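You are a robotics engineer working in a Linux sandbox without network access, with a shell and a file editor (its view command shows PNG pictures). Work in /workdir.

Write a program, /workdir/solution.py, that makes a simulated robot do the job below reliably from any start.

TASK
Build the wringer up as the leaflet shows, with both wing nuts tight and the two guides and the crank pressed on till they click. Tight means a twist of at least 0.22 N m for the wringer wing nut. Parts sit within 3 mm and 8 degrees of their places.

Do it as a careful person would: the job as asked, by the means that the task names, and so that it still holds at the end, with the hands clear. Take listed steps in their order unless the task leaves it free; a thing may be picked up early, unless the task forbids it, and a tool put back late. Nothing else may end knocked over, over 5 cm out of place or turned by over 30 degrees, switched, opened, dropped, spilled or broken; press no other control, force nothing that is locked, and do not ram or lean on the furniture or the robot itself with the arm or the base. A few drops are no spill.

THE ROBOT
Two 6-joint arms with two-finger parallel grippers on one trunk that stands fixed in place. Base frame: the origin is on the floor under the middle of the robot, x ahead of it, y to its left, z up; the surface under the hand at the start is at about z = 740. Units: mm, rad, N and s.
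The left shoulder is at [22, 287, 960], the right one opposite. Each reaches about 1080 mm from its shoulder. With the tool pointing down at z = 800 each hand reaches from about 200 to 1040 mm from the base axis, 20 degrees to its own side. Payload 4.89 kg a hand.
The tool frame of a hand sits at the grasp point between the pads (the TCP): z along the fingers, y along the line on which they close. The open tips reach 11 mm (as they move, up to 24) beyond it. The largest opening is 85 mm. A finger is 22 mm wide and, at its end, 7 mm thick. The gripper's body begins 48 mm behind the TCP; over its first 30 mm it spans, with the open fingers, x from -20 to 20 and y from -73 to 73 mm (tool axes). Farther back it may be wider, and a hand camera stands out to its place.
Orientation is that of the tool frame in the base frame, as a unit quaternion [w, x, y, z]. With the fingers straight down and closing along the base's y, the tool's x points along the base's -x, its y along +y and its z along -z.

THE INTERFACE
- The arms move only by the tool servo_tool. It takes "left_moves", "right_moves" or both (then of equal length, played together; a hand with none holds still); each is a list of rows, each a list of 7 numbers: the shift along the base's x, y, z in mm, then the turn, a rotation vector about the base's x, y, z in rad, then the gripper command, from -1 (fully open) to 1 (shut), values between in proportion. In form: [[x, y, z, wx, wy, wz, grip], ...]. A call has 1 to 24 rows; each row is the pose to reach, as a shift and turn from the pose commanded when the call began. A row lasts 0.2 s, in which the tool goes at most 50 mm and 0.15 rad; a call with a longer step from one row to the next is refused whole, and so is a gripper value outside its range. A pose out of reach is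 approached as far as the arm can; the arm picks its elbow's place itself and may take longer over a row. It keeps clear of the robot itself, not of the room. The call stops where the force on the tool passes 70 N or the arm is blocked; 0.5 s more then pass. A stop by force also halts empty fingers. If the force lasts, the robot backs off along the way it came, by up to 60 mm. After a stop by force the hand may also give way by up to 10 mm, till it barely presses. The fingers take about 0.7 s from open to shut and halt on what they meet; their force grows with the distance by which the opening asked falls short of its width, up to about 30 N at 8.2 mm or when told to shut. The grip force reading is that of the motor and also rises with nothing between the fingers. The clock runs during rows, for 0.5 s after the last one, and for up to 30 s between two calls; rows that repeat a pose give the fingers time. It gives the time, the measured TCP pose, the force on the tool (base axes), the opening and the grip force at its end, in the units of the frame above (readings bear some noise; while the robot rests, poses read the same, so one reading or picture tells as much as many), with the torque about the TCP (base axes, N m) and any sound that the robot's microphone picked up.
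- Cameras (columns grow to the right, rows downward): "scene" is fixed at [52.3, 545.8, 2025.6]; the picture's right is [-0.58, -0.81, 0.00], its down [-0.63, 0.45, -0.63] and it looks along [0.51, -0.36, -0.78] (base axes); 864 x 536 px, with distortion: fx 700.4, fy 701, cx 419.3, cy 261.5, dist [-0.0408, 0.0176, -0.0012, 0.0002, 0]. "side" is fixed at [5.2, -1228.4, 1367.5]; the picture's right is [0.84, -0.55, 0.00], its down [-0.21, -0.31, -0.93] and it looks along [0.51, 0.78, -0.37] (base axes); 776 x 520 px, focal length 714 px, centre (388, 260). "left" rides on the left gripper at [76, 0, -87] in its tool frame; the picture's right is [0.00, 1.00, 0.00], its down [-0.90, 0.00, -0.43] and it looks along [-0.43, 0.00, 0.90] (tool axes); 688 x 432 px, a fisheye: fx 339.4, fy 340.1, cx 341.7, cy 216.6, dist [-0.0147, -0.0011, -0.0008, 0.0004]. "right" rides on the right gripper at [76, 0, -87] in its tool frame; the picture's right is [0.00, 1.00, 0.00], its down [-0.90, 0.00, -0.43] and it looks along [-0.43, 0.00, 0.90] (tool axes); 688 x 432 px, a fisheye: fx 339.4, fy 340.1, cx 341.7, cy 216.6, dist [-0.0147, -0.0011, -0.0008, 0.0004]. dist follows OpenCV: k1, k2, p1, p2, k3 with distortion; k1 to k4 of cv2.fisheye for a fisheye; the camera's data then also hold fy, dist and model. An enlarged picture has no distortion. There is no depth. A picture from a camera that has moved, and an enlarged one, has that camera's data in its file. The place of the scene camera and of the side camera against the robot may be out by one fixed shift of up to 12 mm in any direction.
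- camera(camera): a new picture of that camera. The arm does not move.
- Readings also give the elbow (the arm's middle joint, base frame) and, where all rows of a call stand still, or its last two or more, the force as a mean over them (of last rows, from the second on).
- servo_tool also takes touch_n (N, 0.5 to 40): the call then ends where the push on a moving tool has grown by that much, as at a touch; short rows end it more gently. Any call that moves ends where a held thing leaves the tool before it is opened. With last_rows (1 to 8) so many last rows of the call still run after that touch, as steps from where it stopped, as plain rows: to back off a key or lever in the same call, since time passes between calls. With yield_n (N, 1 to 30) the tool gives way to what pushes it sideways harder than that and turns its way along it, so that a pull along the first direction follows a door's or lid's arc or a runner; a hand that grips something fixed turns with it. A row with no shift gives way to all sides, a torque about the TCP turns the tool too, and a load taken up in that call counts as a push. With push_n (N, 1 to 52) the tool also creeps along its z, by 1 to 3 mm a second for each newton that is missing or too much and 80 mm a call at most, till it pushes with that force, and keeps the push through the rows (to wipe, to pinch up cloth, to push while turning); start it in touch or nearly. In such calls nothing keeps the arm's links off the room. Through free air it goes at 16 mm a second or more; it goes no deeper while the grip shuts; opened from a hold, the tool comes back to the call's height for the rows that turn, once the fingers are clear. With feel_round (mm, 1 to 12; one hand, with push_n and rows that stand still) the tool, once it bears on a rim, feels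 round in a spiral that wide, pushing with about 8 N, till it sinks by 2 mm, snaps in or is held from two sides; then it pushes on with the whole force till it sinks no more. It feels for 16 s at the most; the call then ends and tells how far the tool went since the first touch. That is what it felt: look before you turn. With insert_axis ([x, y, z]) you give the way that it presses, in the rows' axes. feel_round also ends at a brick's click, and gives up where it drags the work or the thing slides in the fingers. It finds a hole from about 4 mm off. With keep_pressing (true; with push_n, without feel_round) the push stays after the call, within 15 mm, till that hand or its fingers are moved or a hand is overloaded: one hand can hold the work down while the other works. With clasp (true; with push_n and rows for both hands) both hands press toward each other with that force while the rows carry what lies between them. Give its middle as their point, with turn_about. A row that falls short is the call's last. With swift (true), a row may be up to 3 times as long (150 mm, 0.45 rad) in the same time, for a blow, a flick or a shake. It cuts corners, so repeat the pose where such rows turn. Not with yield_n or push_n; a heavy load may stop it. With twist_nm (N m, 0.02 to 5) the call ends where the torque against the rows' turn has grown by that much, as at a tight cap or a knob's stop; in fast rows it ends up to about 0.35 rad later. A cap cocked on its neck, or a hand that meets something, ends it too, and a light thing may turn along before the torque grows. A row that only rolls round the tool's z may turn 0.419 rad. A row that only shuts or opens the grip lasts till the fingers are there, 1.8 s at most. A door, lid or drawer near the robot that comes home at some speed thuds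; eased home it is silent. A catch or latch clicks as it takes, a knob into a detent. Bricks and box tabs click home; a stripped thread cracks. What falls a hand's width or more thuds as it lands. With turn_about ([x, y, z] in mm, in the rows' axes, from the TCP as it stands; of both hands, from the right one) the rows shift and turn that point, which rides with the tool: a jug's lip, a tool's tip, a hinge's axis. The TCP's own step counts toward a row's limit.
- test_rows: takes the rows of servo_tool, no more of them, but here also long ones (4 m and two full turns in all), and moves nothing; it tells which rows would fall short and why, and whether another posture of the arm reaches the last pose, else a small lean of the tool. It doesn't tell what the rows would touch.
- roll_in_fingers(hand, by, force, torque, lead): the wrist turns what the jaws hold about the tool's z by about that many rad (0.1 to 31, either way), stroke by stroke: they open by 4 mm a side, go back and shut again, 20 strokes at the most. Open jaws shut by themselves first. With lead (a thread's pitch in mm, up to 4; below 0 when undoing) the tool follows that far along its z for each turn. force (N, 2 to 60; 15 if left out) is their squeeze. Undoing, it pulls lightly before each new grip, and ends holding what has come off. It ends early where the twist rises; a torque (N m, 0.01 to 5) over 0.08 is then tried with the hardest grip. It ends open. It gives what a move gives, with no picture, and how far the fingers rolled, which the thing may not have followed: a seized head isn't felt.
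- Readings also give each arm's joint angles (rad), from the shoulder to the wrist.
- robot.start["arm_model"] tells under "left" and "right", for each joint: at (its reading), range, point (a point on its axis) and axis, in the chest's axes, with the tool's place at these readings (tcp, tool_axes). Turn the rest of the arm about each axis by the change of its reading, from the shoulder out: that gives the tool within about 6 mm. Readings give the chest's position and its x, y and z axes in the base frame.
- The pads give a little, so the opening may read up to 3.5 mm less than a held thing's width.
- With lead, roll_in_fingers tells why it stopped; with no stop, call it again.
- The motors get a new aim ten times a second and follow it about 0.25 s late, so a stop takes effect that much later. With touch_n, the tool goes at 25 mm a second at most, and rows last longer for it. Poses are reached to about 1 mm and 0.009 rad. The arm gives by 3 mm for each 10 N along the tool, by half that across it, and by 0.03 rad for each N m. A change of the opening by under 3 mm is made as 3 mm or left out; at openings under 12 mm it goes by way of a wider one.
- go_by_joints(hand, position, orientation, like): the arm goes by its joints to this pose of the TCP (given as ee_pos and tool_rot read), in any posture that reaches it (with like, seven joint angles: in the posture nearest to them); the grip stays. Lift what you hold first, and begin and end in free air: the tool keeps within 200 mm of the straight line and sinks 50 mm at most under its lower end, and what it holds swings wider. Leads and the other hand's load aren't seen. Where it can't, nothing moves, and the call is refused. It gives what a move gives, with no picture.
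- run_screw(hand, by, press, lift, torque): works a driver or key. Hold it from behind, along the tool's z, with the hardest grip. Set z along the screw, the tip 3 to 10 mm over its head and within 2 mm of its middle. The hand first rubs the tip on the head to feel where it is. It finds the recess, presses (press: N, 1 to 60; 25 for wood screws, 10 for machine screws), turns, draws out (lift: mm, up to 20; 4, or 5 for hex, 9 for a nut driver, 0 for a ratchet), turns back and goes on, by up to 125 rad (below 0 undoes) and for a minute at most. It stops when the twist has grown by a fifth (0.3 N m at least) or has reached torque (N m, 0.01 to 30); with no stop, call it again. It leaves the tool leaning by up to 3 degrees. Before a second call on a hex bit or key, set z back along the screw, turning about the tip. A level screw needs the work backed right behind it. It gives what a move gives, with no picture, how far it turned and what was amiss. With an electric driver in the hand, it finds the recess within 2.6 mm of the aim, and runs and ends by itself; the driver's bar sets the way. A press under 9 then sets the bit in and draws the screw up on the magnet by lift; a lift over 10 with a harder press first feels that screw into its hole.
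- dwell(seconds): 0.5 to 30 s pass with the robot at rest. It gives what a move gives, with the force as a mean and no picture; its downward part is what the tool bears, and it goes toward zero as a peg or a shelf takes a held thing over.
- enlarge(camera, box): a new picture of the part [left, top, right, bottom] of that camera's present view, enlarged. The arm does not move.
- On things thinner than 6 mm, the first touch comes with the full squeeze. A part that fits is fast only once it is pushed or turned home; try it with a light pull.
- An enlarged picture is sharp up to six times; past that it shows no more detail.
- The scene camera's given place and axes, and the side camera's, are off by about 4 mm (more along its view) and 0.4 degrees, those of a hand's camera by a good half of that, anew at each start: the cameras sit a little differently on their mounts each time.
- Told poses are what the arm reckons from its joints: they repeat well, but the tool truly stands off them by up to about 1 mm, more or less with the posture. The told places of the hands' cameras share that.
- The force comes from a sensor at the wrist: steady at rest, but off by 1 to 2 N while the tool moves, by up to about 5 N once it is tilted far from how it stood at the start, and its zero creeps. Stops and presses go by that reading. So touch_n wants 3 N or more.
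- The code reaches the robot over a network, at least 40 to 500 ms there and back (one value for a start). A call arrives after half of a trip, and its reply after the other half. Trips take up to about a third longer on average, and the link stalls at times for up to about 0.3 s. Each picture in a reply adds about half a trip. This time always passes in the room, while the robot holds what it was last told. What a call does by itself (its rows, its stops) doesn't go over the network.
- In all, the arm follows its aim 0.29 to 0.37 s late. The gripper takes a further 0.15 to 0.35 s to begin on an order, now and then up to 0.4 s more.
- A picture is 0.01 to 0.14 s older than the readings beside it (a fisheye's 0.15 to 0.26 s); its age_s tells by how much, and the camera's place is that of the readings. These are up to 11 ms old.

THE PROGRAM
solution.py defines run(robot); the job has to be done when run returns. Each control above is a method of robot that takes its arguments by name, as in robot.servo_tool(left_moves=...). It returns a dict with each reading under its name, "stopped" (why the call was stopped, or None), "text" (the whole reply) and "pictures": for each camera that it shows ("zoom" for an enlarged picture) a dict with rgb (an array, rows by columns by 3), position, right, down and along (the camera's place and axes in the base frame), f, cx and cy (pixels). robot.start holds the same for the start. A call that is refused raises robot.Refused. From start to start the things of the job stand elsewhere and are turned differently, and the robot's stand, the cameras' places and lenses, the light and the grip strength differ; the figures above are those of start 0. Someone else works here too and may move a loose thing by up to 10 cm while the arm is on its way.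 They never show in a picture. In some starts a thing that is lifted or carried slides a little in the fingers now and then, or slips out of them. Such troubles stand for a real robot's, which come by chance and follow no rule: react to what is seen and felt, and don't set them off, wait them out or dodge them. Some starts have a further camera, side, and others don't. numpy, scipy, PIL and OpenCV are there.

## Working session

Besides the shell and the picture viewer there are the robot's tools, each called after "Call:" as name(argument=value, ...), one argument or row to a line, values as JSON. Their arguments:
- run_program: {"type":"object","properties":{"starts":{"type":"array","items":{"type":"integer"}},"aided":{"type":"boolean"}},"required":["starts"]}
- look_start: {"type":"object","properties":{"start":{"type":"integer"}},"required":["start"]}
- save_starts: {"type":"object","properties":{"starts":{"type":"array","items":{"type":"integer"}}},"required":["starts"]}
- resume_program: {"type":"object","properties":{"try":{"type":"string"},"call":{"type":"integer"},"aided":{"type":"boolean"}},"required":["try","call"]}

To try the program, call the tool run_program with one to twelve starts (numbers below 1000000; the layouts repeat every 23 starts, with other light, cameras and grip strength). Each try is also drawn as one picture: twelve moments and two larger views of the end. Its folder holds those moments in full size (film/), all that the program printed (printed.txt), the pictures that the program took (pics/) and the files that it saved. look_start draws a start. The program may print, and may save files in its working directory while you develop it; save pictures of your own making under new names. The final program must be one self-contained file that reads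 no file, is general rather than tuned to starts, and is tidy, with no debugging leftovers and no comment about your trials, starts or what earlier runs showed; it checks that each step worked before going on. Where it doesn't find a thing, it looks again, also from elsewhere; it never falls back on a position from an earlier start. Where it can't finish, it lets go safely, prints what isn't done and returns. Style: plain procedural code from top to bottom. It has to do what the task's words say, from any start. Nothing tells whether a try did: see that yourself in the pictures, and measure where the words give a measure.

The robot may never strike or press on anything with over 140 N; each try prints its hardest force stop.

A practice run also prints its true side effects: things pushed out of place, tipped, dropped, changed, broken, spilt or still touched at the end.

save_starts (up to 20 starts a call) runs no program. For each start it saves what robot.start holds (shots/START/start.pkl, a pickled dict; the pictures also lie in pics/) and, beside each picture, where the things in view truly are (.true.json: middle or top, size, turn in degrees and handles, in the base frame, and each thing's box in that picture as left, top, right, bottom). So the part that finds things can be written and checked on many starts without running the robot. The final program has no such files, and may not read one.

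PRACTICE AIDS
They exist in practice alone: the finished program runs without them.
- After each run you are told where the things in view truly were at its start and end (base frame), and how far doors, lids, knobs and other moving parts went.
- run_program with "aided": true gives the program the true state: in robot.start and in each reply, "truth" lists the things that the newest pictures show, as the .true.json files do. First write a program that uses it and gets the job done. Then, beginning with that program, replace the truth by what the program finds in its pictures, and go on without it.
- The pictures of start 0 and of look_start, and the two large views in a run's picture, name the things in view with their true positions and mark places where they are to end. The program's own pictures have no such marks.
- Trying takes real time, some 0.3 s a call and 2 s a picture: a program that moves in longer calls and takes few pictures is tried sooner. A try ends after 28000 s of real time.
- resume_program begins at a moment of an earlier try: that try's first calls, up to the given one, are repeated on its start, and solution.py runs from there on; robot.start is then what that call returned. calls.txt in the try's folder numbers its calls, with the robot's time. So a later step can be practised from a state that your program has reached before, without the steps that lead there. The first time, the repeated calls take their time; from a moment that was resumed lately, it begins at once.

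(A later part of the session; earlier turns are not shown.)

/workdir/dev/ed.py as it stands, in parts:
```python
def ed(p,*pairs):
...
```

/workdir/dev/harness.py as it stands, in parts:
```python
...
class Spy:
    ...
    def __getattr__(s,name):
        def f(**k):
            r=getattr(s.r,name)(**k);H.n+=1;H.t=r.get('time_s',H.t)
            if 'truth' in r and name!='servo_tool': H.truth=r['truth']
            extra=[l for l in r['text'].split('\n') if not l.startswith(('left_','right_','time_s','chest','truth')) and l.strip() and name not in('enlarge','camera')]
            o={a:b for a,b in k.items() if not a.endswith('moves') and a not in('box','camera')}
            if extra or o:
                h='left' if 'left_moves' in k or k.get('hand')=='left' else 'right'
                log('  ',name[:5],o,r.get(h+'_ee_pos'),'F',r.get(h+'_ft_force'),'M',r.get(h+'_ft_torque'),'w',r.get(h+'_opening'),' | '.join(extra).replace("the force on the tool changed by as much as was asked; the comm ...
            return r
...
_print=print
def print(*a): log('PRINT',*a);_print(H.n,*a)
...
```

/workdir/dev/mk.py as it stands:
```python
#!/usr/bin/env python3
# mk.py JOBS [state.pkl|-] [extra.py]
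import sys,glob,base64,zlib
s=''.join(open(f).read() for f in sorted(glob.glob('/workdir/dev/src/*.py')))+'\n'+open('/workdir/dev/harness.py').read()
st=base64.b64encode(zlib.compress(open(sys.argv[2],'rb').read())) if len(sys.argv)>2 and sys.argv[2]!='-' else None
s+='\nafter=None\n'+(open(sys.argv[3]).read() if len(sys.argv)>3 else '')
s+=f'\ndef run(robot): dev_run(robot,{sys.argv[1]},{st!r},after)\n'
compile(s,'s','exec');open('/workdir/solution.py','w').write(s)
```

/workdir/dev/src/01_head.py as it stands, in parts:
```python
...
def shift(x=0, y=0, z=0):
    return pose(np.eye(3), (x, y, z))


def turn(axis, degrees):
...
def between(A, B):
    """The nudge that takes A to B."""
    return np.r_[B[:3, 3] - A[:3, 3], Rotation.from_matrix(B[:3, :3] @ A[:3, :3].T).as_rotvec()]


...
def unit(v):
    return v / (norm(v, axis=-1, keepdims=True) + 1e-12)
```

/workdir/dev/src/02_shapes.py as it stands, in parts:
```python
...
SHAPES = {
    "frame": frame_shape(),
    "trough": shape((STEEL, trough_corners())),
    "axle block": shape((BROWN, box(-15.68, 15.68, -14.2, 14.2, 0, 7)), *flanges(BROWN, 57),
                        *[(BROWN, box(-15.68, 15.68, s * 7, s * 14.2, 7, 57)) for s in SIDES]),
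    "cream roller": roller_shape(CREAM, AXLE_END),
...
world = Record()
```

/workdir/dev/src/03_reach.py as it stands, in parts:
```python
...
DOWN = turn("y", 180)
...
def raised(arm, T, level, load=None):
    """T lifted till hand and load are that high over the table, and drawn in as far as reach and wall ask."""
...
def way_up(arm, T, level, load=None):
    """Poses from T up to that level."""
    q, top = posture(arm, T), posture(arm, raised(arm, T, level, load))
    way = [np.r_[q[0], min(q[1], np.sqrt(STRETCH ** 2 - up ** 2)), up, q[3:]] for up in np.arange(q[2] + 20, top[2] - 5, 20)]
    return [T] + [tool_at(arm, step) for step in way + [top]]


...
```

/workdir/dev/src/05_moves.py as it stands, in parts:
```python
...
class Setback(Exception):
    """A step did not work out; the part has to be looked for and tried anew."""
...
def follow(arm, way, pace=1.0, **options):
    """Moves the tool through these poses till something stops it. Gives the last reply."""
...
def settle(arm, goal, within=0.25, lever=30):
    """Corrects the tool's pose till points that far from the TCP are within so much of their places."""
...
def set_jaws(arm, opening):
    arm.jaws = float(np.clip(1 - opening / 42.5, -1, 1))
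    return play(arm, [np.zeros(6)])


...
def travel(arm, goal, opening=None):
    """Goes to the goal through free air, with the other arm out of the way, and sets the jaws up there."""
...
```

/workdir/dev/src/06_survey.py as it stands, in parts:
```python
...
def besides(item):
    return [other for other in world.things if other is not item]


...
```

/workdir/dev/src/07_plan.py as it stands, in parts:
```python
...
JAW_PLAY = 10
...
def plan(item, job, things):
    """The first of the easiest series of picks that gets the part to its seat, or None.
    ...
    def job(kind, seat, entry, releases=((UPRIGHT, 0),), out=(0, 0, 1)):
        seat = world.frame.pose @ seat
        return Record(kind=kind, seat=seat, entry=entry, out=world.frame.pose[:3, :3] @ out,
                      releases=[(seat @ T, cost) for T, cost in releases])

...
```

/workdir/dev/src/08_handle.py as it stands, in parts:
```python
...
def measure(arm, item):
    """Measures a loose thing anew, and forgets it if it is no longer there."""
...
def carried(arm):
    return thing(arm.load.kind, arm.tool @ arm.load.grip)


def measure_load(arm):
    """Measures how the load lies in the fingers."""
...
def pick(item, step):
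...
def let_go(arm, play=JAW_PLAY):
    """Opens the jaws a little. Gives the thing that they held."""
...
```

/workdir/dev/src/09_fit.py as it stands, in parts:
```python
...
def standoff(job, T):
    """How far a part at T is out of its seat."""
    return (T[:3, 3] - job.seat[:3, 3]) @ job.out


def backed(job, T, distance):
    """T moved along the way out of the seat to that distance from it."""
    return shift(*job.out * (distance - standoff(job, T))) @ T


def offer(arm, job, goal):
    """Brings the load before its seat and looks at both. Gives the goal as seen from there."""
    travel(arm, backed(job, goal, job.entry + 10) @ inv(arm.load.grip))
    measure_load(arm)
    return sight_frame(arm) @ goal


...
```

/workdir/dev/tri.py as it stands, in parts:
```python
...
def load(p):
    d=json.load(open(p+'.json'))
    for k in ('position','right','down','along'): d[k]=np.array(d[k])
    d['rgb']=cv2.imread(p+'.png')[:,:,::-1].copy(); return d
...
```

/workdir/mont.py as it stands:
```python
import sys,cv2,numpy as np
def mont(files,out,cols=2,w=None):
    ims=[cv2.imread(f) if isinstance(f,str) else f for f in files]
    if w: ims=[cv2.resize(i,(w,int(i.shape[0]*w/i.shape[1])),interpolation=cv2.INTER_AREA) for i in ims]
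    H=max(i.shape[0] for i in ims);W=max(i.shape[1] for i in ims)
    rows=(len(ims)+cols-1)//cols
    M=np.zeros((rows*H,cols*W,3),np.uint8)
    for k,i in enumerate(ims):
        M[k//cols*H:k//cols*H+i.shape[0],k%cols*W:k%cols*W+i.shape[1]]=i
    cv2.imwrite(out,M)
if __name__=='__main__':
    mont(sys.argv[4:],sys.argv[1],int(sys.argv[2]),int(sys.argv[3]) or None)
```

View /workdir/pics/m1.png

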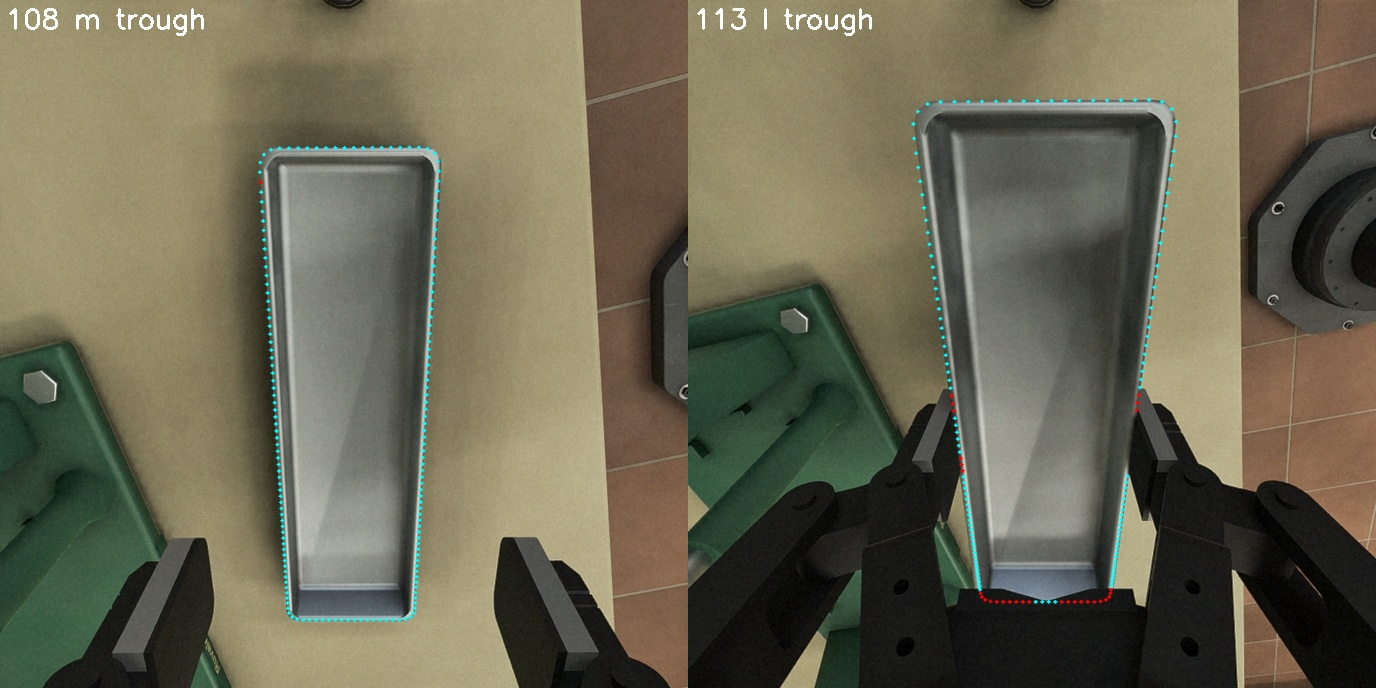

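```bash
cd /workdir; ls runs; cat dev/ed.py; cat dev/tl.py | head -60; head -30 runs/007_start6/log.txt | cut -c1-200; python3 - <<'E'
import json
d=json.load(open('/workdir/shots/6/pics/'+sorted(__import__('os').listdir('/workdir/shots/6/pics'))[-1]))
print(str(d)[:1500])
E
```

```text
002_start0
003_start0
004_start0
005_start10
005_start11
005_start14
005_start17
005_start23
005_start8
006_start0
006_start10
007_start6
def ed(p,*pairs):
    p=p if '/' in p else __import__('glob').glob(f'/workdir/dev/src/{p}*')[0];s=open(p).read()
    for a,b in zip(pairs[::2],pairs[1::2]):
        if isinstance(a,tuple):
            i=s.index(a[0]);j=s.index(a[1],i+1) if a[1] else len(s);s=s[:i]+b+s[j:]
        else:
            assert a in s,a; s=s.replace(a,b)
    open(p,'w').write(s)
import sys,json,glob,os
sys.path.insert(0,'/workdir')
from mont import mont
exec(''.join(open(f).read() for f in sorted(glob.glob('/workdir/dev/src/*.py'))))
np.set_printoptions(precision=2,suppress=True,linewidth=200)
KIND={'drip trough':'trough','forked axle block':'axle block','cream driven roller':'cream roller','red top roller':'red roller','pale pressure block':'pressure block','steel coil spring':'spring','green top yoke':'yoke','beech feed board':'feed board','wringer wing nut':'wing nut','black cloth guide':'guide','wringer crank':'crank'}
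def true_pose(t):
    k=KIND[t['name']];T=shift(*t['centre'])@turn('z',t['yaw'])
    if k=='wing nut': T=T@turn('x',90)
    if k=='guide': T=T@turn('y',94)
    if k=='crank': T=T@turn('x',86)
    if 'roller' in k: T=shift(*t['centre'])@turn('x',90)
    return k,T@shift(*-SHAPES[k].middle)
def raw(p):
    d=json.load(open(p+'.json'))
    for k in ('position','right','down','along'): d[k]=np.array(d[k])
    d['rgb']=cv2.imread(p+'.png')[:,:,::-1].copy(); return d
def fake_arm(name): return Record(name=name,table_tint=None,camera_error=np.eye(4))
def loadpic(p,arm):
    d=raw(p);q=d[arm.name+'_tool_rot'];arm.tool=pose(Rotation.from_quat(q[1:]+q[:1]).as_matrix(),d[arm.name+'_ee_pos']);arm.opening=d[arm.name+'_opening']
    pic=picture(arm,d);pic.rgb=d['rgb'];return pic
def overlay(pic,items,others=[],text=''):
    im=pic.rgb[:,:,::-1].copy()
    for it in items:
        P,uv,n,c=outline(pic,it.kind,inv(pic.eye)@it.pose,others+(hand_things(pic.tool,pic.opening) if it.kind!='pad' else []))
        if len(P)<3: continue
        o,w=find_edges(pic,uv,n,c,np.full(len(P),4.))
        for a,b in zip(uv,w): cv2.circle(im,(int(a[0]*8),int(a[1]*8)),10,(255,255,0) if b>.2 else (0,0,255),-1,cv2.LINE_AA,3)
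    cv2.putText(im,text,(5,30),0,1,(255,255,255),2);return im
def classes(pic):
    cols=np.array([(150,200,200),(0,160,0),(0,128,255),(40,60,140),(0,0,0),(0,255,255),(255,150,0),(0,0,255),(255,255,255),(255,0,255)],np.uint8)
    return cols[np.argmax([likeness(pic.tint,c)*(.9 if c in(STEEL,CREAM) else 1) for c in range(9)]+[np.full(pic.tint.shape[:2],.3)],0)]
def layout(i):
    seen={}
    for f in glob.glob(f'/workdir/shots/{i}/pics/*.true.json'):
        d=json.load(open(f)); d=d if isinstance(d,list) else d.get('things',d)
        for t in d: seen[(t['name'],tuple(t['centre']))]=t
    return list(seen.values())
[1 4]    servo {} [472.8, -643.2, 1137.9] F [0.4, 0.4, 0.2] M [-0.05, 0.06, -0.01] w 85.1 right joints allow a turn about the tool's z of: [2.967, -2.967]
[2 7]    servo {} [634.8, 140.4, 1299.5] F [-0.3, -0.5, -0.7] M [0.07, -0.05, -0.02] w 85.1 left joints allow a turn about the tool's z of: [3.316, -2.793]
[4 13]    servo {} [635.2, 479.1, 1300.6] F [0.0, -0.6, -0.2] M [0.08, -0.01, 0.01] w 85.1 left joints allow a turn about the tool's z of: [2.618, -3.316]
[6 17]    servo {} [634.5, 820.5, 1299.7] F [-0.1, 0.1, 0.1] M [-0.01, 0.01, -0.01] w 85.1 left joints allow a turn about the tool's z of: [2.094, -3.84]
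[8 21]    servo {} [473.0, 643.4, 1138.4] F [0.3, 0.3, 0.6] M [-0.05, 0.05, -0.01] w 85.1 left joints allow a turn about the tool's z of: [2.967, -2.967]
[9 26]    servo {} [644.8, -289.2, 1259.9] F [0.1, -0.4, 0.2] M [0.04, 0.03, 0.0] w 85.1 right joints allow a turn about the tool's z of: [2.793, -3.142]
[10 29]    servo {} [635.4, -140.0, 1299.3] F [0.0, -0.6, 0.6] M [0.09, 0.03, 0.02] w 85.1 right joints allow a turn about the tool's z of: [2.793, -3.316]
[12 34]    servo {} [634.6, -480.1, 1300.7] F [0.0, 0.1, 0.6] M [-0.01, 0.03, 0.0] w 85.1 right joints allow a turn about the tool's z of: [3.316, -2.618]
[14 38]    servo {} [635.2, -820.3, 1299.9] F [-0.1, -0.2, 0.4] M [0.03, 0.01, 0.01] w 85.1 right joints allow a turn about the tool's z of: [3.84, -2.094]
[15 38] recognise ['frame'] 0.82 ('frame', array([ 843., -149.,  853.]), None)
[15 38] recognise ['frame'] 0.81 ('frame', array([ 844., -147.,  852.]), None)
[15 38] recognise ['frame'] 0.81 ('frame', array([ 842., -148.,  852.]), None)
[15 38] recognise ['leaflet'] 0.73 ('leaflet', array([1121.,  270.,  871.]), None)
[15 38] recognise ['leaflet'] 0.78 ('leaflet', array([1120.,  270.,  872.]), None)
[15 38] recognise ['leaflet'] 0.45 ('leaflet', array([1157.,  306.,  871.]), None)
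[15 38] recognise ['leaflet'] 0.79 ('leaflet', array([1118.,  273.,  871.]), None)
[15 38] recognise ['leaflet'] 0 None
[15 38] recognise ['leaflet'] 0 None
[15 38] recognise ['leaflet'] 0 None
[16 46]    servo {} [731.8, -480.6, 1144.9] F [0.3, -0.6, 1.8] M [0.07, 0.17, 0.05] w 85.1 right joints allow a turn about the tool's z of: [2.269, -3.84]
[17 50]    servo {} [648.8, -199.2, 1032.7] F [-0.4, -1.4, 2.6] M [0.05, 0.24, 0.14] w 85.1 right joints allow a turn about the tool's z of: [0.873, -5.236]
[19 55]    servo {} [739.9, -35.4, 1068.7] F [0.6, 0.1, 0.6] M [0.0, 0.09, -0.03] w 85.1 right joints allow a turn about the tool's z of: [1.396, -4.538]
[21 61]    servo {} [827.3, -156.5, 1115.4] F [-0.2, 0.0, -0.1] M [0.0, -0.03, 0.0] w 85.1 right joints allow a turn about the tool's z of: [3.142, -2.793]
[23 66]    servo {} [832.5, -306.4, 1068.2] F [-0.4, -1.2, 0.8] M [0.1, -0.01, -0.03] w 85.1 right joints allow a turn about the tool's z of: [4.887, -1.047]
[25 71]    servo {} [660.3, -232.7, 1033.1] F [-0.2, -1.1, 1.7] M [0.06, 0.17, 0.09] w 85.1 right joints allow a turn about the tool's z of: [5.585, -0.349]
[27 74]    servo {} [660.3, -232.6, 1033.3] F [0.0, -1.0, 1.9] M [0.04, 0.19, 0.1] w 25.3 right joints allow a turn about the tool's z of: [5.585, -0.349]
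[29 76]    servo {} [660.3, -232.6, 1033.3] F [0.0, -1.0, 1.8] M [0.04, 0.19, 0.1] w 55.2 right joints allow a turn about the tool's z of: [5.585, -0.349]
[31 78]    servo {} [660.3, -232.6, 1033.3] F [-0.1, -1.0, 1.7] M [0.05, 0.19, 0.09] w 85.1 right joints allow a turn about the tool's z of: [5.585, -0.349]
[32 78] cal [-0.15 -0.99 -4.41 -0.18 -0.26  0.15] [ 850.48 -149.9   741.  ] 0.67 [ 580. -825. 1280.  540.]
[33 84]    servo {} [592.6, -533.2, 1082.9] F [0.3, -0.3, 0.4] M [0.05, 0.06, 0.01] w 85.1 right joints allow a turn about the tool's z of: [4.014, -2.094]
{'time_s': 0.0, 'things': [{'name': 'drip trough', 'centre': [680.0, -243.0, 752.0], 'size': [180.0, 55.0, 24.0], 'yaw': 77.0, 'tilt': 0, 'foot_top_z': [740.0, 764.0], 'box': [488, 267, 562, 320]}, {'name': 'forked axle block', 'centre': [777.0, -521.0, 768.0], 'size': [32.0, 43.0, 57.0], 'yaw': -89.0, 'tilt': 0, 'foot_top_z': [740.0, 797.0], 'box': [509, 208, 533, 239]}, {'name': 'forked axle block', 'centre': [968.0, -372.0, 768.0], 'size': [32.0, 43.0, 57.0], 'yaw': 151.0, 'tilt': 0, 'foot_top_z': [740.0, 797.0], 'box': [405, 215, 430, 247]}, {'name': 'cream driven roller', 'centre': [658.0, 166.0, 766.0], 'size': [40.0, 40.0, 293.0], 'yaw': 180.0, 'tilt': 90, 'foot_top_z': [745.0, 787.0], 'box': [403, 357, 494, 489]}, {'name': 'red top roller', 'centre': [732.0, 180.0, 766.0], 'size': [40.0, 40.0, 266.0], 'yaw': 0.0, 'tilt': 90, 'foot_top_z': [745.0, 787.0], 'box': [349, 353, 443, 468]}, {'name': 'pale pressure block', 'centre': [775.0, -677.0, 760.0], 'size': [32.0, 43.0, 41.0], 'yaw': -87.0, 'tilt': 0, 'foot_top_z': [740.0, 781.0], 'box': [530, 197, 551, 216]}, {'name': 'pale pressure block', 'centre': [637.0, -436.0, 760.0], 'size': [32.0, 43.0, 41.0], 'yaw': -150.0, 'tilt': 0, 'foot_top_z': [740.0,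 781.0], 'box': [562, 244, 585, 267]}, {'name': 'steel coil spring', 'centre': [965.0, -441.0, 756.0], 'size': [19.0, 19.0, 32.0], 'yaw': -156.0, 'tilt': 0, 'foot_top_z': [740.0, 771.0], 'box': [429, 219, 433, 233]}, {'name': 'steel coil spring', 'centre': [650.0, -377.0, 75
```

```bash
cd /workdir/dev; python3 - <<'E'
from ed import ed
ed('/workdir/dev/harness.py',"and l.strip() and name not in","and l.strip() and 'joints allow' not in l and name not in")
E
./mk.py 'range(10)'
```

```text
(no output)
```

Call:
run_program(
  starts=[29],
  aided=true,
)

```text
start 29: the program ran to its end; ended at 460 s after 283 calls; force stops 0; side effects: none; picture: runs/008_start29/film.png
truly, at the start (base frame, mm): drip trough middle [680.0, -243.0, 752.0], turned 77.0 degrees; forked axle block middle [777.0, -521.0, 768.0], turned -89.0 degrees; forked axle block middle [968.0, -372.0, 768.0], turned 151.0 degrees; cream driven roller middle [658.0, 166.0, 766.0], turned 180.0 degrees; red top roller middle [732.0, 180.0, 766.0], turned 0.0 degrees; pale pressure block middle [775.0, -677.0, 760.0], turned -87.0 degrees; pale pressure block middle [637.0, -436.0, 760.0], turned -150.0 degrees; steel coil spring middle [965.0, -441.0, 756.0], turned -156.0 degrees; steel coil spring middle [650.0, -377.0, 756.0], turned -159.0 degrees; green top yoke middle [836.0, 155.0, 746.0], turned -93.0 degrees; beech feed board middle [939.0, 178.0, 746.0], turned 104.0 degrees; wringer wing nut middle [700.0, -619.0, 748.0], turned -132.0 degrees; wringer wing nut middle [864.0, -563.0, 748.0], turned 25.0 degrees; black cloth guide middle [698.0, -421.0, 751.0], turned -29.0 degrees; black cloth guide middle [935.0, -497.0, 751.0], turned -149.0 degrees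; wringer crank middle [858.0, -402.0, 753.0], turned 16.0 degrees
truly, at the end (base frame, mm): drip trough middle [849.0, -151.0, 764.0], turned 90.0 degrees; forked axle block middle [851.0, -31.0, 850.0], turned -90.0 degrees; forked axle block middle [849.0, -269.0, 850.0], turned -90.0 degrees; cream driven roller middle [658.0, 166.0, 766.0], turned 180.0 degrees; red top roller middle [732.0, 180.0, 766.0], turned 0.0 degrees; pale pressure block middle [775.0, -677.0, 760.0], turned -87.0 degrees; pale pressure block middle [637.0, -436.0, 760.0], turned -150.0 degrees; steel coil spring middle [965.0, -441.0, 756.0], turned -156.0 degrees; steel coil spring middle [650.0, -377.0, 756.0], turned -159.0 degrees; green top yoke middle [836.0, 155.0, 746.0], turned -93.0 degrees; beech feed board middle [939.0, 178.0, 746.0], turned 104.0 degrees; wringer wing nut middle [700.0, -619.0, 748.0], turned -132.0 degrees; wringer wing nut middle [864.0, -563.0, 748.0], turned 25.0 degrees; black cloth guide middle [698.0, -421.0, 751.0], turned -29.0 degrees; black cloth guide middle [935.0, -497.0, 751.0], turned -149.0 degrees; wringer crank middle [858.0, -402.0, 753.0], turned 16.0 degrees
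238 the axle block lies otherwise than planned for
242 the axle block is not where it was
283 FAILED 3 cream roller
283 real 406
```

```bash
cd /workdir
sed -n '/STATE 0/,$p' runs/008_start29/log.txt | grep -v recognise | cut -c1-190 | head -90
```

```text
[93 150] STATE 0 call 93
[93 150] ===== 0 trough
[93 150] PICK trough [ 680. -242.  752.] right 0.5 [[0.0, 0.0, 73.0], [0.0, 0.0, 80.0]]
[97 157] measure trough 0.99 [1. 1.] [ 0.32  0.16  0.07  0.11 -0.01 -0.35] true [ 0.1  1.1 -0.1]
[98 162]    servo {'touch_n': 6} [680.6, -241.4, 768.9] F [0.0, 0.2, 0.2] M [-0.03, 0.0, -0.01] w 65.3 
[99 163]    servo {'touch_n': 5} [680.3, -242.7, 765.1] F [-0.3, 0.6, -0.1] M [-0.09, -0.06, 0.0] w 65.3 
[102 167] load trough 0.81 [1.   0.99] [-0.11 -0.59 -1.1  -0.08  0.72  0.13] w 55.0 F [-0.2  0.  -1.5] true [-0.5  0.4  0.3]
[105 174] load trough 0.81 [1.   0.98] [-0.55 -0.5  -0.41 -0.25 -0.8   0.11] w 55.0 F [ 0.2 -0.4 -0.9] true [0.3 1.6 0.9]
[106 174] frame 0.83 [0.48 0.55 0.93] [-0.01 -0.01  0.06]
[113 181]    servo {'touch_n': 6} [848.8, -150.1, 777.3] F [0.0, 0.3, 0.6] M [-0.07, 0.04, 0.0] w 55.0 stopped in row 1 (right hand): TOUCH
[114 183] let go trough [ 0.34  0.09 12.8 ] tilt [-0.3  0.1]
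[115 184] STATE 1 call 115
[115 184] ===== 1 axle block
[115 184] PICK axle block [ 778. -520.  768.] right 3.3 [[9.0, 3.0, 21.0], [10.0, -3.0, -18.0]]
[120 203] measure axle block 0.9 [1.   0.94] [ 0.22 -0.09  0.31  0.17  0.02 -0.13] true [1.6 0.5 0.7]
[121 207]    servo {'touch_n': 6} [775.6, -520.9, 812.4] F [0.0, -0.2, 0.6] M [0.04, 0.01, 0.0] w 41.3 
[122 208]    servo {'touch_n': 5} [776.3, -520.2, 810.2] F [0.2, 0.1, 0.6] M [0.0, 0.04, 0.0] w 41.3 
[125 211] load axle block 0.95 [1.   0.98] [ 0.5  -0.07 -0.94 -0.16 -0.16 -0.25] w 31.7 F [ 0.  -0.4 -0.3] true [1.2 0.6 1.4]
[128 218] load axle block 0.93 [1.   0.99] [-0.12 -0.41  0.2  -0.03  0.18  0.16] w 31.7 F [0.2 0.3 0.1] true [ 0.6 -0.7  0.8]
[129 218] frame 0.6 [ 0.59 -0.48  0.45] [ 0.03 -0.01  0.01]
[136 229]    servo {'touch_n': 6} [848.9, -31.0, 919.4] F [1.2, -0.4, 0.5] M [0.08, 0.07, -0.01] w 31.7 stopped in row 3 (right hand): TOUCH
[143 240]    servo {'touch_n': 6} [848.6, -30.1, 919.1] F [2.6, 0.5, -0.2] M [-0.04, 0.08, -0.01] w 31.7 stopped in row 3 (right hand): TOUCH
[150 246]    servo {'touch_n': 6} [846.9, -30.2, 1012.2] F [0.4, 0.0, -0.1] M [0.02, 0.04, -0.02] w 31.7 stopped in row 1 (right hand): TOUCH
[157 253]    servo {'touch_n': 6} [847.2, -31.3, 1011.9] F [0.8, -0.3, 0.6] M [0.16, 0.09, -0.01] w 31.7 stopped in row 1 (right hand): TOUCH
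[162 259]    servo {'touch_n': 6} [848.2, -31.1, 968.5] F [-0.1, 0.1, -0.3] M [0.11, -0.02, -0.02] w 31.7 stopped in row 2 (right hand): TOUCH
[165 266]    servo {'touch_n': 6} [849.1, -30.8, 918.7] F [1.0, -0.4, -0.3] M [0.09, 0.11, 0.0] w 31.7 stopped in row 3 (right hand): TOUCH
[172 277]    servo {'touch_n': 6} [849.4, -30.2, 918.7] F [1.7, -1.1, -0.1] M [0.09, 0.14, 0.01] w 31.7 stopped in row 3 (right hand): TOUCH
[179 287]    servo {'touch_n': 6} [848.5, -29.8, 920.0] F [2.9, -2.7, 1.0] M [-0.09, 0.29, 0.0] w 31.7 stopped in row 3 (right hand): TOUCH
[186 296]    servo {'touch_n': 6} [848.2, -30.0, 964.8] F [2.1, -2.6, -1.1] M [-0.04, 0.03, 0.01] w 31.7 stopped in row 2 (right hand): TOUCH
[193 304]    servo {'touch_n': 6} [846.8, -30.4, 988.0] F [1.4, -0.1, 0.1] M [0.01, 0.07, -0.02] w 31.7 stopped in row 2 (right hand): TOUCH
[200 311]    servo {'touch_n': 6} [846.2, -30.8, 991.8] F [0.1, -0.2, -0.4] M [0.04, -0.03, -0.01] w 31.7 stopped in row 1 (right hand): TOUCH
[203 314]    servo {'touch_n': 6} [846.4, -31.4, 991.1] F [0.9, 0.0, 0.0] M [0.05, 0.05, 0.0] w 31.7 stopped in row 1 (right hand): TOUCH
[210 321]    servo {'touch_n': 6} [846.8, -31.3, 1010.6] F [0.5, 0.7, -0.6] M [0.11, 0.0, 0.0] w 31.7 stopped in row 1 (right hand): TOUCH
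[215 327]    servo {'touch_n': 6} [847.2, -31.1, 985.2] F [0.4, 0.4, -0.9] M [0.04, 0.04, -0.01] w 31.7 stopped in row 2 (right hand): TOUCH
[222 335]    servo {'touch_n': 6} [848.1, -31.2, 973.1] F [-1.6, 3.1, -0.3] M [0.09, 0.08, 0.01] w 31.7 stopped in row 2 (right hand): TOUCH
[226 342]    servo {'touch_n': 6} [849.5, -31.1, 917.8] F [0.1, -0.3, 0.5] M [0.07, 0.02, 0.0] w 31.7 stopped in row 3 (right hand): TOUCH
[228 349]    servo {'touch_n': 6} [849.6, -30.3, 915.8] F [-0.9, 0.4, -1.2] M [-0.05, -0.06, -0.03] w 31.7 stopped in row 3 (right hand): TOUCH
[231 356]    servo {'touch_n': 6} [850.2, -30.1, 908.2] F [14.2, 2.8, -4.3] M [-0.18, 0.82, -0.08] w 31.7 stopped in row 3 (right hand): TOUCH
[232 358] let go axle block [  2.48 119.24  97.82] tilt [ 0.4 -0.3]
[233 360] STATE 2 call 233
[233 360] ===== 2 axle block
[233 360] PICK axle block [ 968. -371.  768.] right 2.8 [[2.0, 5.0, 68.0], [5.0, -0.0, -1.0]]
[238 372] measure axle block 0.77 [1.   0.89] [ 6.92 -1.31  0.65 -0.04  0.01 -0.1 ] true [-41.6  10.7   0.1]
[238 372] PRINT the axle block lies otherwise than planned for
[238 372] PICK axle block [ 975. -372.  769.] right 2.9 [[2.0, 4.0, 68.0], [5.0, -0.0, -1.0]]
[242 378] measure axle block 0.0 [1. 0.] [0. 0. 0. 0. 0. 0.] true [-58.6  14.7   0.1]
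[242 378] PRINT the axle block is not where it was
[247 386] missing []
[247 386] PICK axle block [1033. -384.  768.] right 6.0 [[18.0, -9.0, -24.0], [19.0, 7.0, 19.0], [0.0, -0.0, -73.0], [0.0, 0.0, -1.0]]
[251 396] measure axle block 0.8 [1.   0.93] [ 1.84 -2.38  0.81 -0.13  0.02 -0.07] true [1.1 0.3 0.1]
[252 400]    servo {'touch_n': 6} [1022.4, -380.2, 799.7] F [0.4, 0.4, 1.7] M [0.0, 0.12, -0.08] w 53.1 
[253 401]    servo {'touch_n': 5} [1022.0, -379.3, 796.7] F [0.4, 0.7, 1.2] M [-0.05, 0.1, -0.08] w 53.1 
[256 405] load axle block 0.39 [1.   0.87] [ 0.22 -0.02 -0.3  -0.74 -1.84 -0.61] w 42.9 F [0.4 0.2 0.9] true [0.7 0.1 1.1]
[260 419]    servo {'touch_n': 3} [638.5, -150.7, 797.7] F [0.4, -0.2, 0.8] M [0.12, -0.04, 0.01] w 42.9 stopped in row 10 (right hand): TOUCH
[261 420] let go axle block [-199.47    5.82    0.96] tilt [0.1 0. ]
[263 422] measure axle block 0.8 [1. 1.] [-0.04 -0.21  0.61  0.21 -0.17 -0.96] true [0.9 0.7 0.1]
[263 422] PICK axle block [ 650. -145.  769.] right 2.8 [[0.0, 0.0, -74.0], [0.0, 0.0, -1.0]]
[267 432] measure axle block 0.76 [1.   0.83] [-0.49 -0.95 -0.13 -0.07  0.1   0.13] true [ 0.4 -0.2 -0. ]
[268 435]    servo {'touch_n': 6} [648.7, -146.1, 812.2] F [-0.2, 0.3, -0.1] M [-0.06, -0.03, -0.01] w 41.6 
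[269 436]    servo {'touch_n': 5} [649.4, -146.9, 809.6] F [-0.3, 0.0, 0.2] M [0.0, -0.04, -0.01] w 41.6 
[272 440] load axle block 0.85 [1.  0.9] [ 0.68  0.24  0.14 -0.13  0.17  0.16] w 31.7 F [ 0.2  0.6 -1. ] true [ 0.4 -1.3  0.8]
[275 447] load axle block 0.88 [1.   0.99] [-0.75 -0.35  0.39  0.04 -0.3   0.04] w 31.7 F [-0.2  0.4 -0.7] true [1.3 0.6 0.2]
[276 447] frame 0.61 [-0.08 -0.01  0.33] [0.01 0.01 0.01]
[281 457]    servo {'touch_n': 6} [850.8, -268.0, 890.3] F [0.2, 0.5, 0.3] M [-0.07, 0.02, -0.01] w 31.7 stopped in row 3 (right hand): TOUCH
[282 458] let go axle block [   0.87 -118.46   80.37] tilt [-0.1 -0.1]
[283 460] STATE 3 call 283
[283 460] ===== 3 cream roller
[283 460] PRINT FAILED 3 cream roller
[283 460] STATE 99 call 283
[283 460] PRINT real 406
```

```bash
cd /workdir/dev; cat > e5.py <<'E'
def after():
    arm=world.arms[1];F=arm.frame;_print('frame',F[:3,3],arm.camera_error[:3,3])
    def probe(T,depth,name):
        settle(arm,T,0.4);r=follow(arm,[shift(z=-depth)@T],0.04,touch_n=4)
        p=arm.tool[:3,3].copy();follow(arm,[T]);return p,bool(r['stopped'])
    def at(x,y,z): return shift(850+x,-150+y,740+z)@DOWN
    for name,(x,y,z) in dict(table=(-110,0,0),base=(0,0,12),pin=(-56,-85,123),post=(-23,-119,204),stud=(23,-119,226)).items():
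        T=at(x,y,z+24.3+6)
        if name=='base': T=T@turn('z',90)
        travel(arm,T,0.01);p,s=probe(T,12,name);_print(name,round(p[2]-740-24.3,2),s)
    for w in (85,32):
        out=[]
        travel(arm,at(23,-119,280),w)
        for dx in (0,-8,-12,-15,-18,-22,-26):
            follow(arm,[at(23+dx,-119,226-25)])
            p,s=probe(at(23+dx,-119,226-25),60,'');out.append((round(p[0]-873,1),round(p[2]-740,1),s))
        _print(w,out);follow(arm,[at(23+dx,-119,280)])
E
./mk.py '[]' ../runs/008_start29/state0.pkl e5.py
```

```text
(no output)
```

Call:
resume_program(
  try="008_start29",
  call=93,
)

```text
start 29: the program ran to its end; ended at 338 s after 114 calls; force stops 0; side effects: none; picture: runs/009_start29/film.png
truly, at the start (base frame, mm): drip trough middle [680.0, -243.0, 752.0], turned 77.0 degrees; forked axle block middle [777.0, -521.0, 768.0], turned -89.0 degrees; forked axle block middle [968.0, -372.0, 768.0], turned 151.0 degrees; cream driven roller middle [658.0, 166.0, 766.0], turned 180.0 degrees; red top roller middle [732.0, 180.0, 766.0], turned 0.0 degrees; pale pressure block middle [775.0, -677.0, 760.0], turned -87.0 degrees; pale pressure block middle [637.0, -436.0, 760.0], turned -150.0 degrees; steel coil spring middle [965.0, -441.0, 756.0], turned -156.0 degrees; steel coil spring middle [650.0, -377.0, 756.0], turned -159.0 degrees; green top yoke middle [836.0, 155.0, 746.0], turned -93.0 degrees; beech feed board middle [939.0, 178.0, 746.0], turned 104.0 degrees; wringer wing nut middle [700.0, -619.0, 748.0], turned -132.0 degrees; wringer wing nut middle [864.0, -563.0, 748.0], turned 25.0 degrees; black cloth guide middle [698.0, -421.0, 751.0], turned -29.0 degrees; black cloth guide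 middle [935.0, -497.0, 751.0], turned -149.0 degrees; wringer crank middle [858.0, -402.0, 753.0], turned 16.0 degrees
truly, at the end (base frame, mm): drip trough middle [680.0, -243.0, 752.0], turned 77.0 degrees; forked axle block middle [777.0, -521.0, 768.0], turned -89.0 degrees; forked axle block middle [968.0, -372.0, 768.0], turned 151.0 degrees; cream driven roller middle [658.0, 166.0, 766.0], turned 180.0 degrees; red top roller middle [732.0, 180.0, 766.0], turned 0.0 degrees; pale pressure block middle [775.0, -677.0, 760.0], turned -87.0 degrees; pale pressure block middle [637.0, -436.0, 760.0], turned -150.0 degrees; steel coil spring middle [965.0, -441.0, 756.0], turned -156.0 degrees; steel coil spring middle [650.0, -377.0, 756.0], turned -159.0 degrees; green top yoke middle [836.0, 155.0, 746.0], turned -93.0 degrees; beech feed board middle [939.0, 178.0, 746.0], turned 104.0 degrees; wringer wing nut middle [700.0, -619.0, 748.0], turned -132.0 degrees; wringer wing nut middle [864.0, -563.0, 748.0], turned 25.0 degrees; black cloth guide middle [698.0, -421.0, 751.0], turned -29.0 degrees; black cloth guide middle [935.0, -497.0, 751.0], turned -149.0 degrees; wringer crank middle [858.0, -402.0, 753.0], turned 16.0 degrees
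frame [ 849.75 -149.57  740.81] [ 3.96 -1.59 -0.56]
table -0.1 True
base 12.0 True
pin 122.8 True
post 203.4 True
stud 225.5 True
85 [(np.float64(0.0), np.float64(177.6), True), (np.float64(-7.8), np.float64(177.9), True), (np.float64(-11.8), np.float64(177.6), True), (np.float64(-14.9), np.float64(155.7), True), (np.float64(-18.0), np.float64(155.7), True), (np.float64(-21.7), np.float64(140.9), False), (np.float64(-25.8), np.float64(141.0), False)]
32 [(np.float64(-0.5), np.float64(177.6), True), (np.float64(-8.2), np.float64(177.8), True), (np.float64(-12.0), np.float64(177.7), True), (np.float64(-14.9), np.float64(167.0), True), (np.float64(-17.7), np.float64(155.8), True), (np.float64(-21.7), np.float64(145.6), True), (np.float64(-25.7), np.float64(145.6), True)]
114 real 114
```

```bash
cd /workdir/dev
python3 - <<'E'
from ed import ed
ed('02','12, 80, 203, 225','12, 81, 203.5, 225.5','-56, 85, 98, 122.3','-56, 85, 98.7, 123','93, 160','94, 160')
ed('03',"             ((9,), (4, -73)","             ((3, 8.5), (1, -50.5), (40, -50.5), 2.5), ((5,), (2, -58), (36, -58), 6),\n             ((9,), (4, -73)")
ed('07',"for z in (0, 6, 12, 20)]","for z in (0, 6, 12, 20, 30)]")
ed('08',("def pick(","def let_go"),'''def pick(item, step):
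    arm, hold, planned = step.arm, step.hold, item.pose
    load = Record(kind=item.kind, grip=inv(hold.tool), width=hold.width)
    travel(arm, raised(arm, planned @ step.symmetry @ hold.tool, 105), hold.width + JAW_PLAY)
    for short in (4, 0):
        measure(arm, item)
        if norm(between(planned, item.pose) * (1, 1, 1, 50, 50, 50)) > 6:
            raise Setback(f"the {item.kind} lies otherwise than planned for")
        grasp = shift(z=short) @ item.pose @ step.symmetry @ hold.tool
        follow(arm, way_up(arm, grasp, 105)[::-1] if short else [grasp], touch_n=5)
        if norm(between(arm.tool, grasp)[:3]) > 3:
            raise Setback(f"the fingers met something on the way to the {item.kind}")
    set_jaws(arm, 0)
    if not -5 < arm.opening - hold.width < 2.5:
        set_jaws(arm, hold.width + JAW_PLAY)
        raise Setback(f"the fingers did not get the {item.kind}")
    world.things, arm.load = besides(item), load
    if stopped := follow(arm, way_up(arm, arm.tool, 60, load)[1:], 0.4)["stopped"]:
        raise Setback(stopped)
    measure_load(arm)


''')
ed('09',("def slide_in(",None),'''def across(job, v):
    """The part of a vector that lies across the way out of the seat."""
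    return v - job.out * (v @ job.out)


def slide_in(arm, job, goal):
    """Slides the load to the goal. On a rim it tries a little to each side; where it rubs, it gives way."""
    goal = offer(arm, job, goal)
    u = unit(across(job, np.array([1.0, 0, 0])))
    for radius, angle in [(0, 0)] + [(r, a) for r in (0.9, 1.8) for a in np.arange(0, 6.2, 0.95 / r)]:
        aim = shift(*radius * (np.cos(angle) * u + np.sin(angle) * np.cross(job.out, u))) @ goal
        settle(arm, backed(job, aim, job.entry + 2.5) @ inv(arm.load.grip), 0.3, SHAPES[job.kind].radius)
        free = arm.force
        for _ in range(3):
            follow(arm, [shift(*job.out * -4) @ aim @ inv(arm.load.grip)], touch_n=6)
            distance = standoff(job, carried(arm).pose)
            if distance < standoff(job, goal) + 2:
                return
            if distance > job.entry - 3:
                break
            aim = shift(*across(job, arm.force - free) / 5) @ aim
    raise Setback(f"the {job.kind} does not go in")


def withdraw(arm, job):
    follow(arm, [shift(*job.out * (job.entry + 10)) @ arm.tool], 0.4)


def lay_in(arm, job, goal):
    slide_in(arm, job, goal)
    item = let_go(arm, 6)
    item.pose, item.fitted = job.seat, True
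    withdraw(arm, job)


''')
E
./mk.py 'range(10)'
```

```text
(no output)
```

Call:
run_program(
  starts=[29],
  aided=true,
)

```text
start 29: the program ran to its end; ended at 687 s after 320 calls; force stops 0; side effects: none; picture: runs/010_start29/film.png
truly, at the start (base frame, mm): drip trough middle [680.0, -243.0, 752.0], turned 77.0 degrees; forked axle block middle [777.0, -521.0, 768.0], turned -89.0 degrees; forked axle block middle [968.0, -372.0, 768.0], turned 151.0 degrees; cream driven roller middle [658.0, 166.0, 766.0], turned 180.0 degrees; red top roller middle [732.0, 180.0, 766.0], turned 0.0 degrees; pale pressure block middle [775.0, -677.0, 760.0], turned -87.0 degrees; pale pressure block middle [637.0, -436.0, 760.0], turned -150.0 degrees; steel coil spring middle [965.0, -441.0, 756.0], turned -156.0 degrees; steel coil spring middle [650.0, -377.0, 756.0], turned -159.0 degrees; green top yoke middle [836.0, 155.0, 746.0], turned -93.0 degrees; beech feed board middle [939.0, 178.0, 746.0], turned 104.0 degrees; wringer wing nut middle [700.0, -619.0, 748.0], turned -132.0 degrees; wringer wing nut middle [864.0, -563.0, 748.0], turned 25.0 degrees; black cloth guide middle [698.0, -421.0, 751.0], turned -29.0 degrees; black cloth guide middle [935.0, -497.0, 751.0], turned -149.0 degrees; wringer crank middle [858.0, -402.0, 753.0], turned 16.0 degrees
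truly, at the end (base frame, mm): drip trough middle [850.0, -150.0, 764.0], turned 90.0 degrees; forked axle block middle [850.0, -31.0, 850.0], turned -90.0 degrees; forked axle block middle [850.0, -269.0, 850.0], turned 90.0 degrees; cream driven roller middle [658.0, 166.0, 766.0], turned 180.0 degrees; red top roller middle [732.0, 180.0, 766.0], turned 0.0 degrees; pale pressure block middle [775.0, -677.0, 760.0], turned -87.0 degrees; pale pressure block middle [637.0, -436.0, 760.0], turned -150.0 degrees; steel coil spring middle [965.0, -441.0, 756.0], turned -156.0 degrees; steel coil spring middle [650.0, -377.0, 756.0], turned -159.0 degrees; green top yoke middle [836.0, 155.0, 746.0], turned -93.0 degrees; beech feed board middle [939.0, 178.0, 746.0], turned 104.0 degrees; wringer wing nut middle [700.0, -619.0, 748.0], turned -132.0 degrees; wringer wing nut middle [864.0, -563.0, 748.0], turned 25.0 degrees; black cloth guide middle [698.0, -421.0, 751.0], turned -29.0 degrees; black cloth guide middle [935.0, -497.0, 751.0], turned -149.0 degrees; wringer crank middle [858.0, -402.0, 753.0], turned 16.0 degrees
169 the cream roller is not where it was
186 the cream roller is not where it was
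203 the cream roller is not where it was
220 the cream roller is not where it was
237 the cream roller is not where it was
254 the cream roller is not where it was
271 the cream roller is not where it was
288 the cream roller is not where it was
305 the cream roller is not where it was
320 the cream roller lies otherwise than planned for
320 FAILED 3 cream roller
320 real 582
```

```bash
cd /workdir; sed -n '/STATE 0/,$p' runs/010_start29/log.txt | cut -c1-170 | head -48; ls runs/010_start29/v01[56]*; python3 mont.py pics/m1.png 2 688 $(ls runs/010_start29/v016*_m.jpg | head -2)
```

```text
[96 148] STATE 0 call 96
[96 148] ===== 0 trough
[96 148] PICK trough [ 679. -242.  752.] right 0.5 [[0.0, 0.0, 72.0], [0.0, 0.0, 80.0]]
[100 156] measure trough 0.98 [1.   0.99] [ 0.54 -0.94  0.02  0.19 -0.03  0.2 ] true [-0.4  0.5 -0.1]
[101 161]    servo {'touch_n': 5} [679.5, -242.2, 768.9] F [0.3, 0.1, -0.2] M [-0.01, 0.04, 0.01] w 65.3 
[102 161] measure trough 0.91 [1.   0.99] [ 0.26  0.33  0.34  0.18 -0.07 -0.02] true [-0.2  0.8  0.2]
[103 162]    servo {'touch_n': 5} [679.3, -242.4, 765.8] F [-0.7, 0.1, 0.2] M [-0.01, -0.11, -0.01] w 65.3 
[106 166] load trough 0.84 [1.   0.99] [-0.02 -0.67 -0.67  0.35  1.17  0.09] w 55.0 F [ 0.   0.3 -1.7] true [-0.5  0.7  1.3]
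[109 173] load trough 0.86 [1.   0.98] [-0.03 -0.26  0.23 -0.21 -0.67  0.17] w 55.0 F [ 0.3  0.6 -1. ] true [0.6 0.3 1.2]
[110 173] frame 0.83 [ 0.23 -0.12  0.97] [-0.01 -0.01  0.06]
[117 180]    servo {'touch_n': 6} [849.8, -149.9, 778.2] F [0.6, 0.6, -0.3] M [-0.18, 0.05, 0.01] w 55.0 stopped in row 1 (right hand): TOUCH
[118 182] let go trough [ 1.02 -0.29 12.83] tilt [-0.3  0.1]
[119 183] STATE 1 call 119
[119 183] ===== 1 axle block
[119 183] PICK axle block [ 778. -520.  768.] right 3.6 [[9.0, 3.0, 21.0], [10.0, -3.0, -18.0]]
[124 203] measure axle block 0.89 [1.   0.91] [-0.18 -0.17  0.46  0.16  0.1  -0.11] true [1.2 0.6 0.8]
[125 206]    servo {'touch_n': 5} [786.5, -520.3, 814.8] F [-0.7, 0.0, 0.4] M [0.02, -0.09, 0.0] w 41.3 
[126 206] measure axle block 0.89 [1.   0.97] [-0.11  0.2   0.2   0.07 -0.06  0.03] true [1.  0.7 1. ]
[127 208]    servo {'touch_n': 5} [786.2, -520.2, 810.5] F [0.2, -0.4, 0.3] M [0.08, 0.02, 0.0] w 41.3 
[130 211] load axle block 0.86 [1.   0.97] [ 0.07 -0.38 -0.51 -0.03 -0.22  0.1 ] w 31.7 F [ 0.4 -0.3 -0.6] true [0.6 0.4 0.5]
[133 218] load axle block 0.86 [1. 1.] [-0.31  0.22  0.22  0.03 -0.01 -0.04] w 31.7 F [-0.1  0.1  0.1] true [0.6 0.6 0.6]
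[134 218] frame 0.61 [ 0.36 -0.25  0.46] [0.03 0.01 0.01]
[136 225]    servo {'touch_n': 6} [858.6, -30.7, 907.8] F [0.5, -0.4, 0.5] M [0.07, 0.07, -0.01] w 31.7 
[137 226] let go axle block [  0.83 118.37  97.39] tilt [0.1 0.1]
[138 229] STATE 2 call 138
[138 229] ===== 2 axle block
[138 229] PICK axle block [ 968. -371.  768.] right 3.0 [[2.0, 5.0, 68.0], [5.0, -0.0, -1.0]]
[143 241] measure axle block 0.74 [1.   0.85] [ 0.17 -0.63  0.33  0.07  0.08 -0.05] true [0.6 0.6 0.8]
[144 244]    servo {'touch_n': 5} [968.0, -372.3, 813.6] F [0.3, -0.8, -0.3] M [0.12, 0.04, 0.01] w 41.6 
[145 244] measure axle block 0.88 [1.   0.95] [-0.07  0.15  0.48  0.09  0.05  0.04] true [0.5 0.7 1.3]
[146 245]    servo {'touch_n': 5} [968.1, -372.5, 810.4] F [0.4, -0.7, -0.3] M [0.11, 0.04, 0.01] w 41.6 
[149 249] load axle block 0.92 [1.   0.91] [ 0.17 -0.69 -0.4  -0.03  0.14 -0.13] w 31.7 F [ 0.4  0.  -1.6] true [0.9 1.2 0.7]
[152 255] load axle block 0.87 [1.   0.99] [-0.61  0.35  0.48 -0.07 -0.05  0.01] w 31.7 F [ 0.  -0.2  0.2] true [0.6 0.4 1. ]
[153 255] frame 0.57 [-0.26 -0.31  0.34] [-0.    0.    0.03]
[160 266]    servo {'touch_n': 6} [848.8, -268.7, 899.5] F [0.2, 0.3, -0.5] M [-0.02, 0.03, -0.01] w 31.7 
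[161 267] let go axle block [   0.26 -119.25   89.33] tilt [ 0.2 -0.3]
[162 270] STATE 3 call 162
[162 270] ===== 3 cream roller
[162 270] PICK cream roller [658. 167. 766.] right 1.1 [[0.0, 0.0, 54.0], [0.0, 0.0, 80.0]]
[167 280] recognise ['cream roller'] 0.56 ('cream roller', array([658., 167., 766.]), array([-0. ,  0.7,  0.2]))
[167 280] measure cream roller 0.42 [0.99 0.63] [ 0.17 -0.55  0.23  0.17  0.    0.19] true [-0.   0.7  0.2]
[168 285]    servo {'touch_n': 5} [658.0, 180.1, 781.9] F [-0.4, 0.1, 0.1] M [-0.01, -0.05, 0.0] w 49.6 
[169 285] recognise ['cream roller'] 0 None
[169 285] measure cream roller 0.23 [0.99 0.21] [0. 0. 0. 0. 0. 0.] true [-0.   0.7  0.2]
[169 285] PRINT the cream roller is not where it was
[177 304] recognise ['cream roller', 'trough'] 0.73 ('cream roller', array([658., 167., 766.]), array([ 0.2,  0.9, -0. ]))
[177 304] missing []
[177 304] PICK cream roller [658. 167. 766.] right 1.1 [[0.0, 0.0, 54.0], [0.0, 0.0, 80.0]]
runs/010_start29/v0152_l.jpg
runs/010_start29/v0153_f.jpg
runs/010_start29/v0167_m.jpg
runs/010_start29/v0169_m.jpg
```

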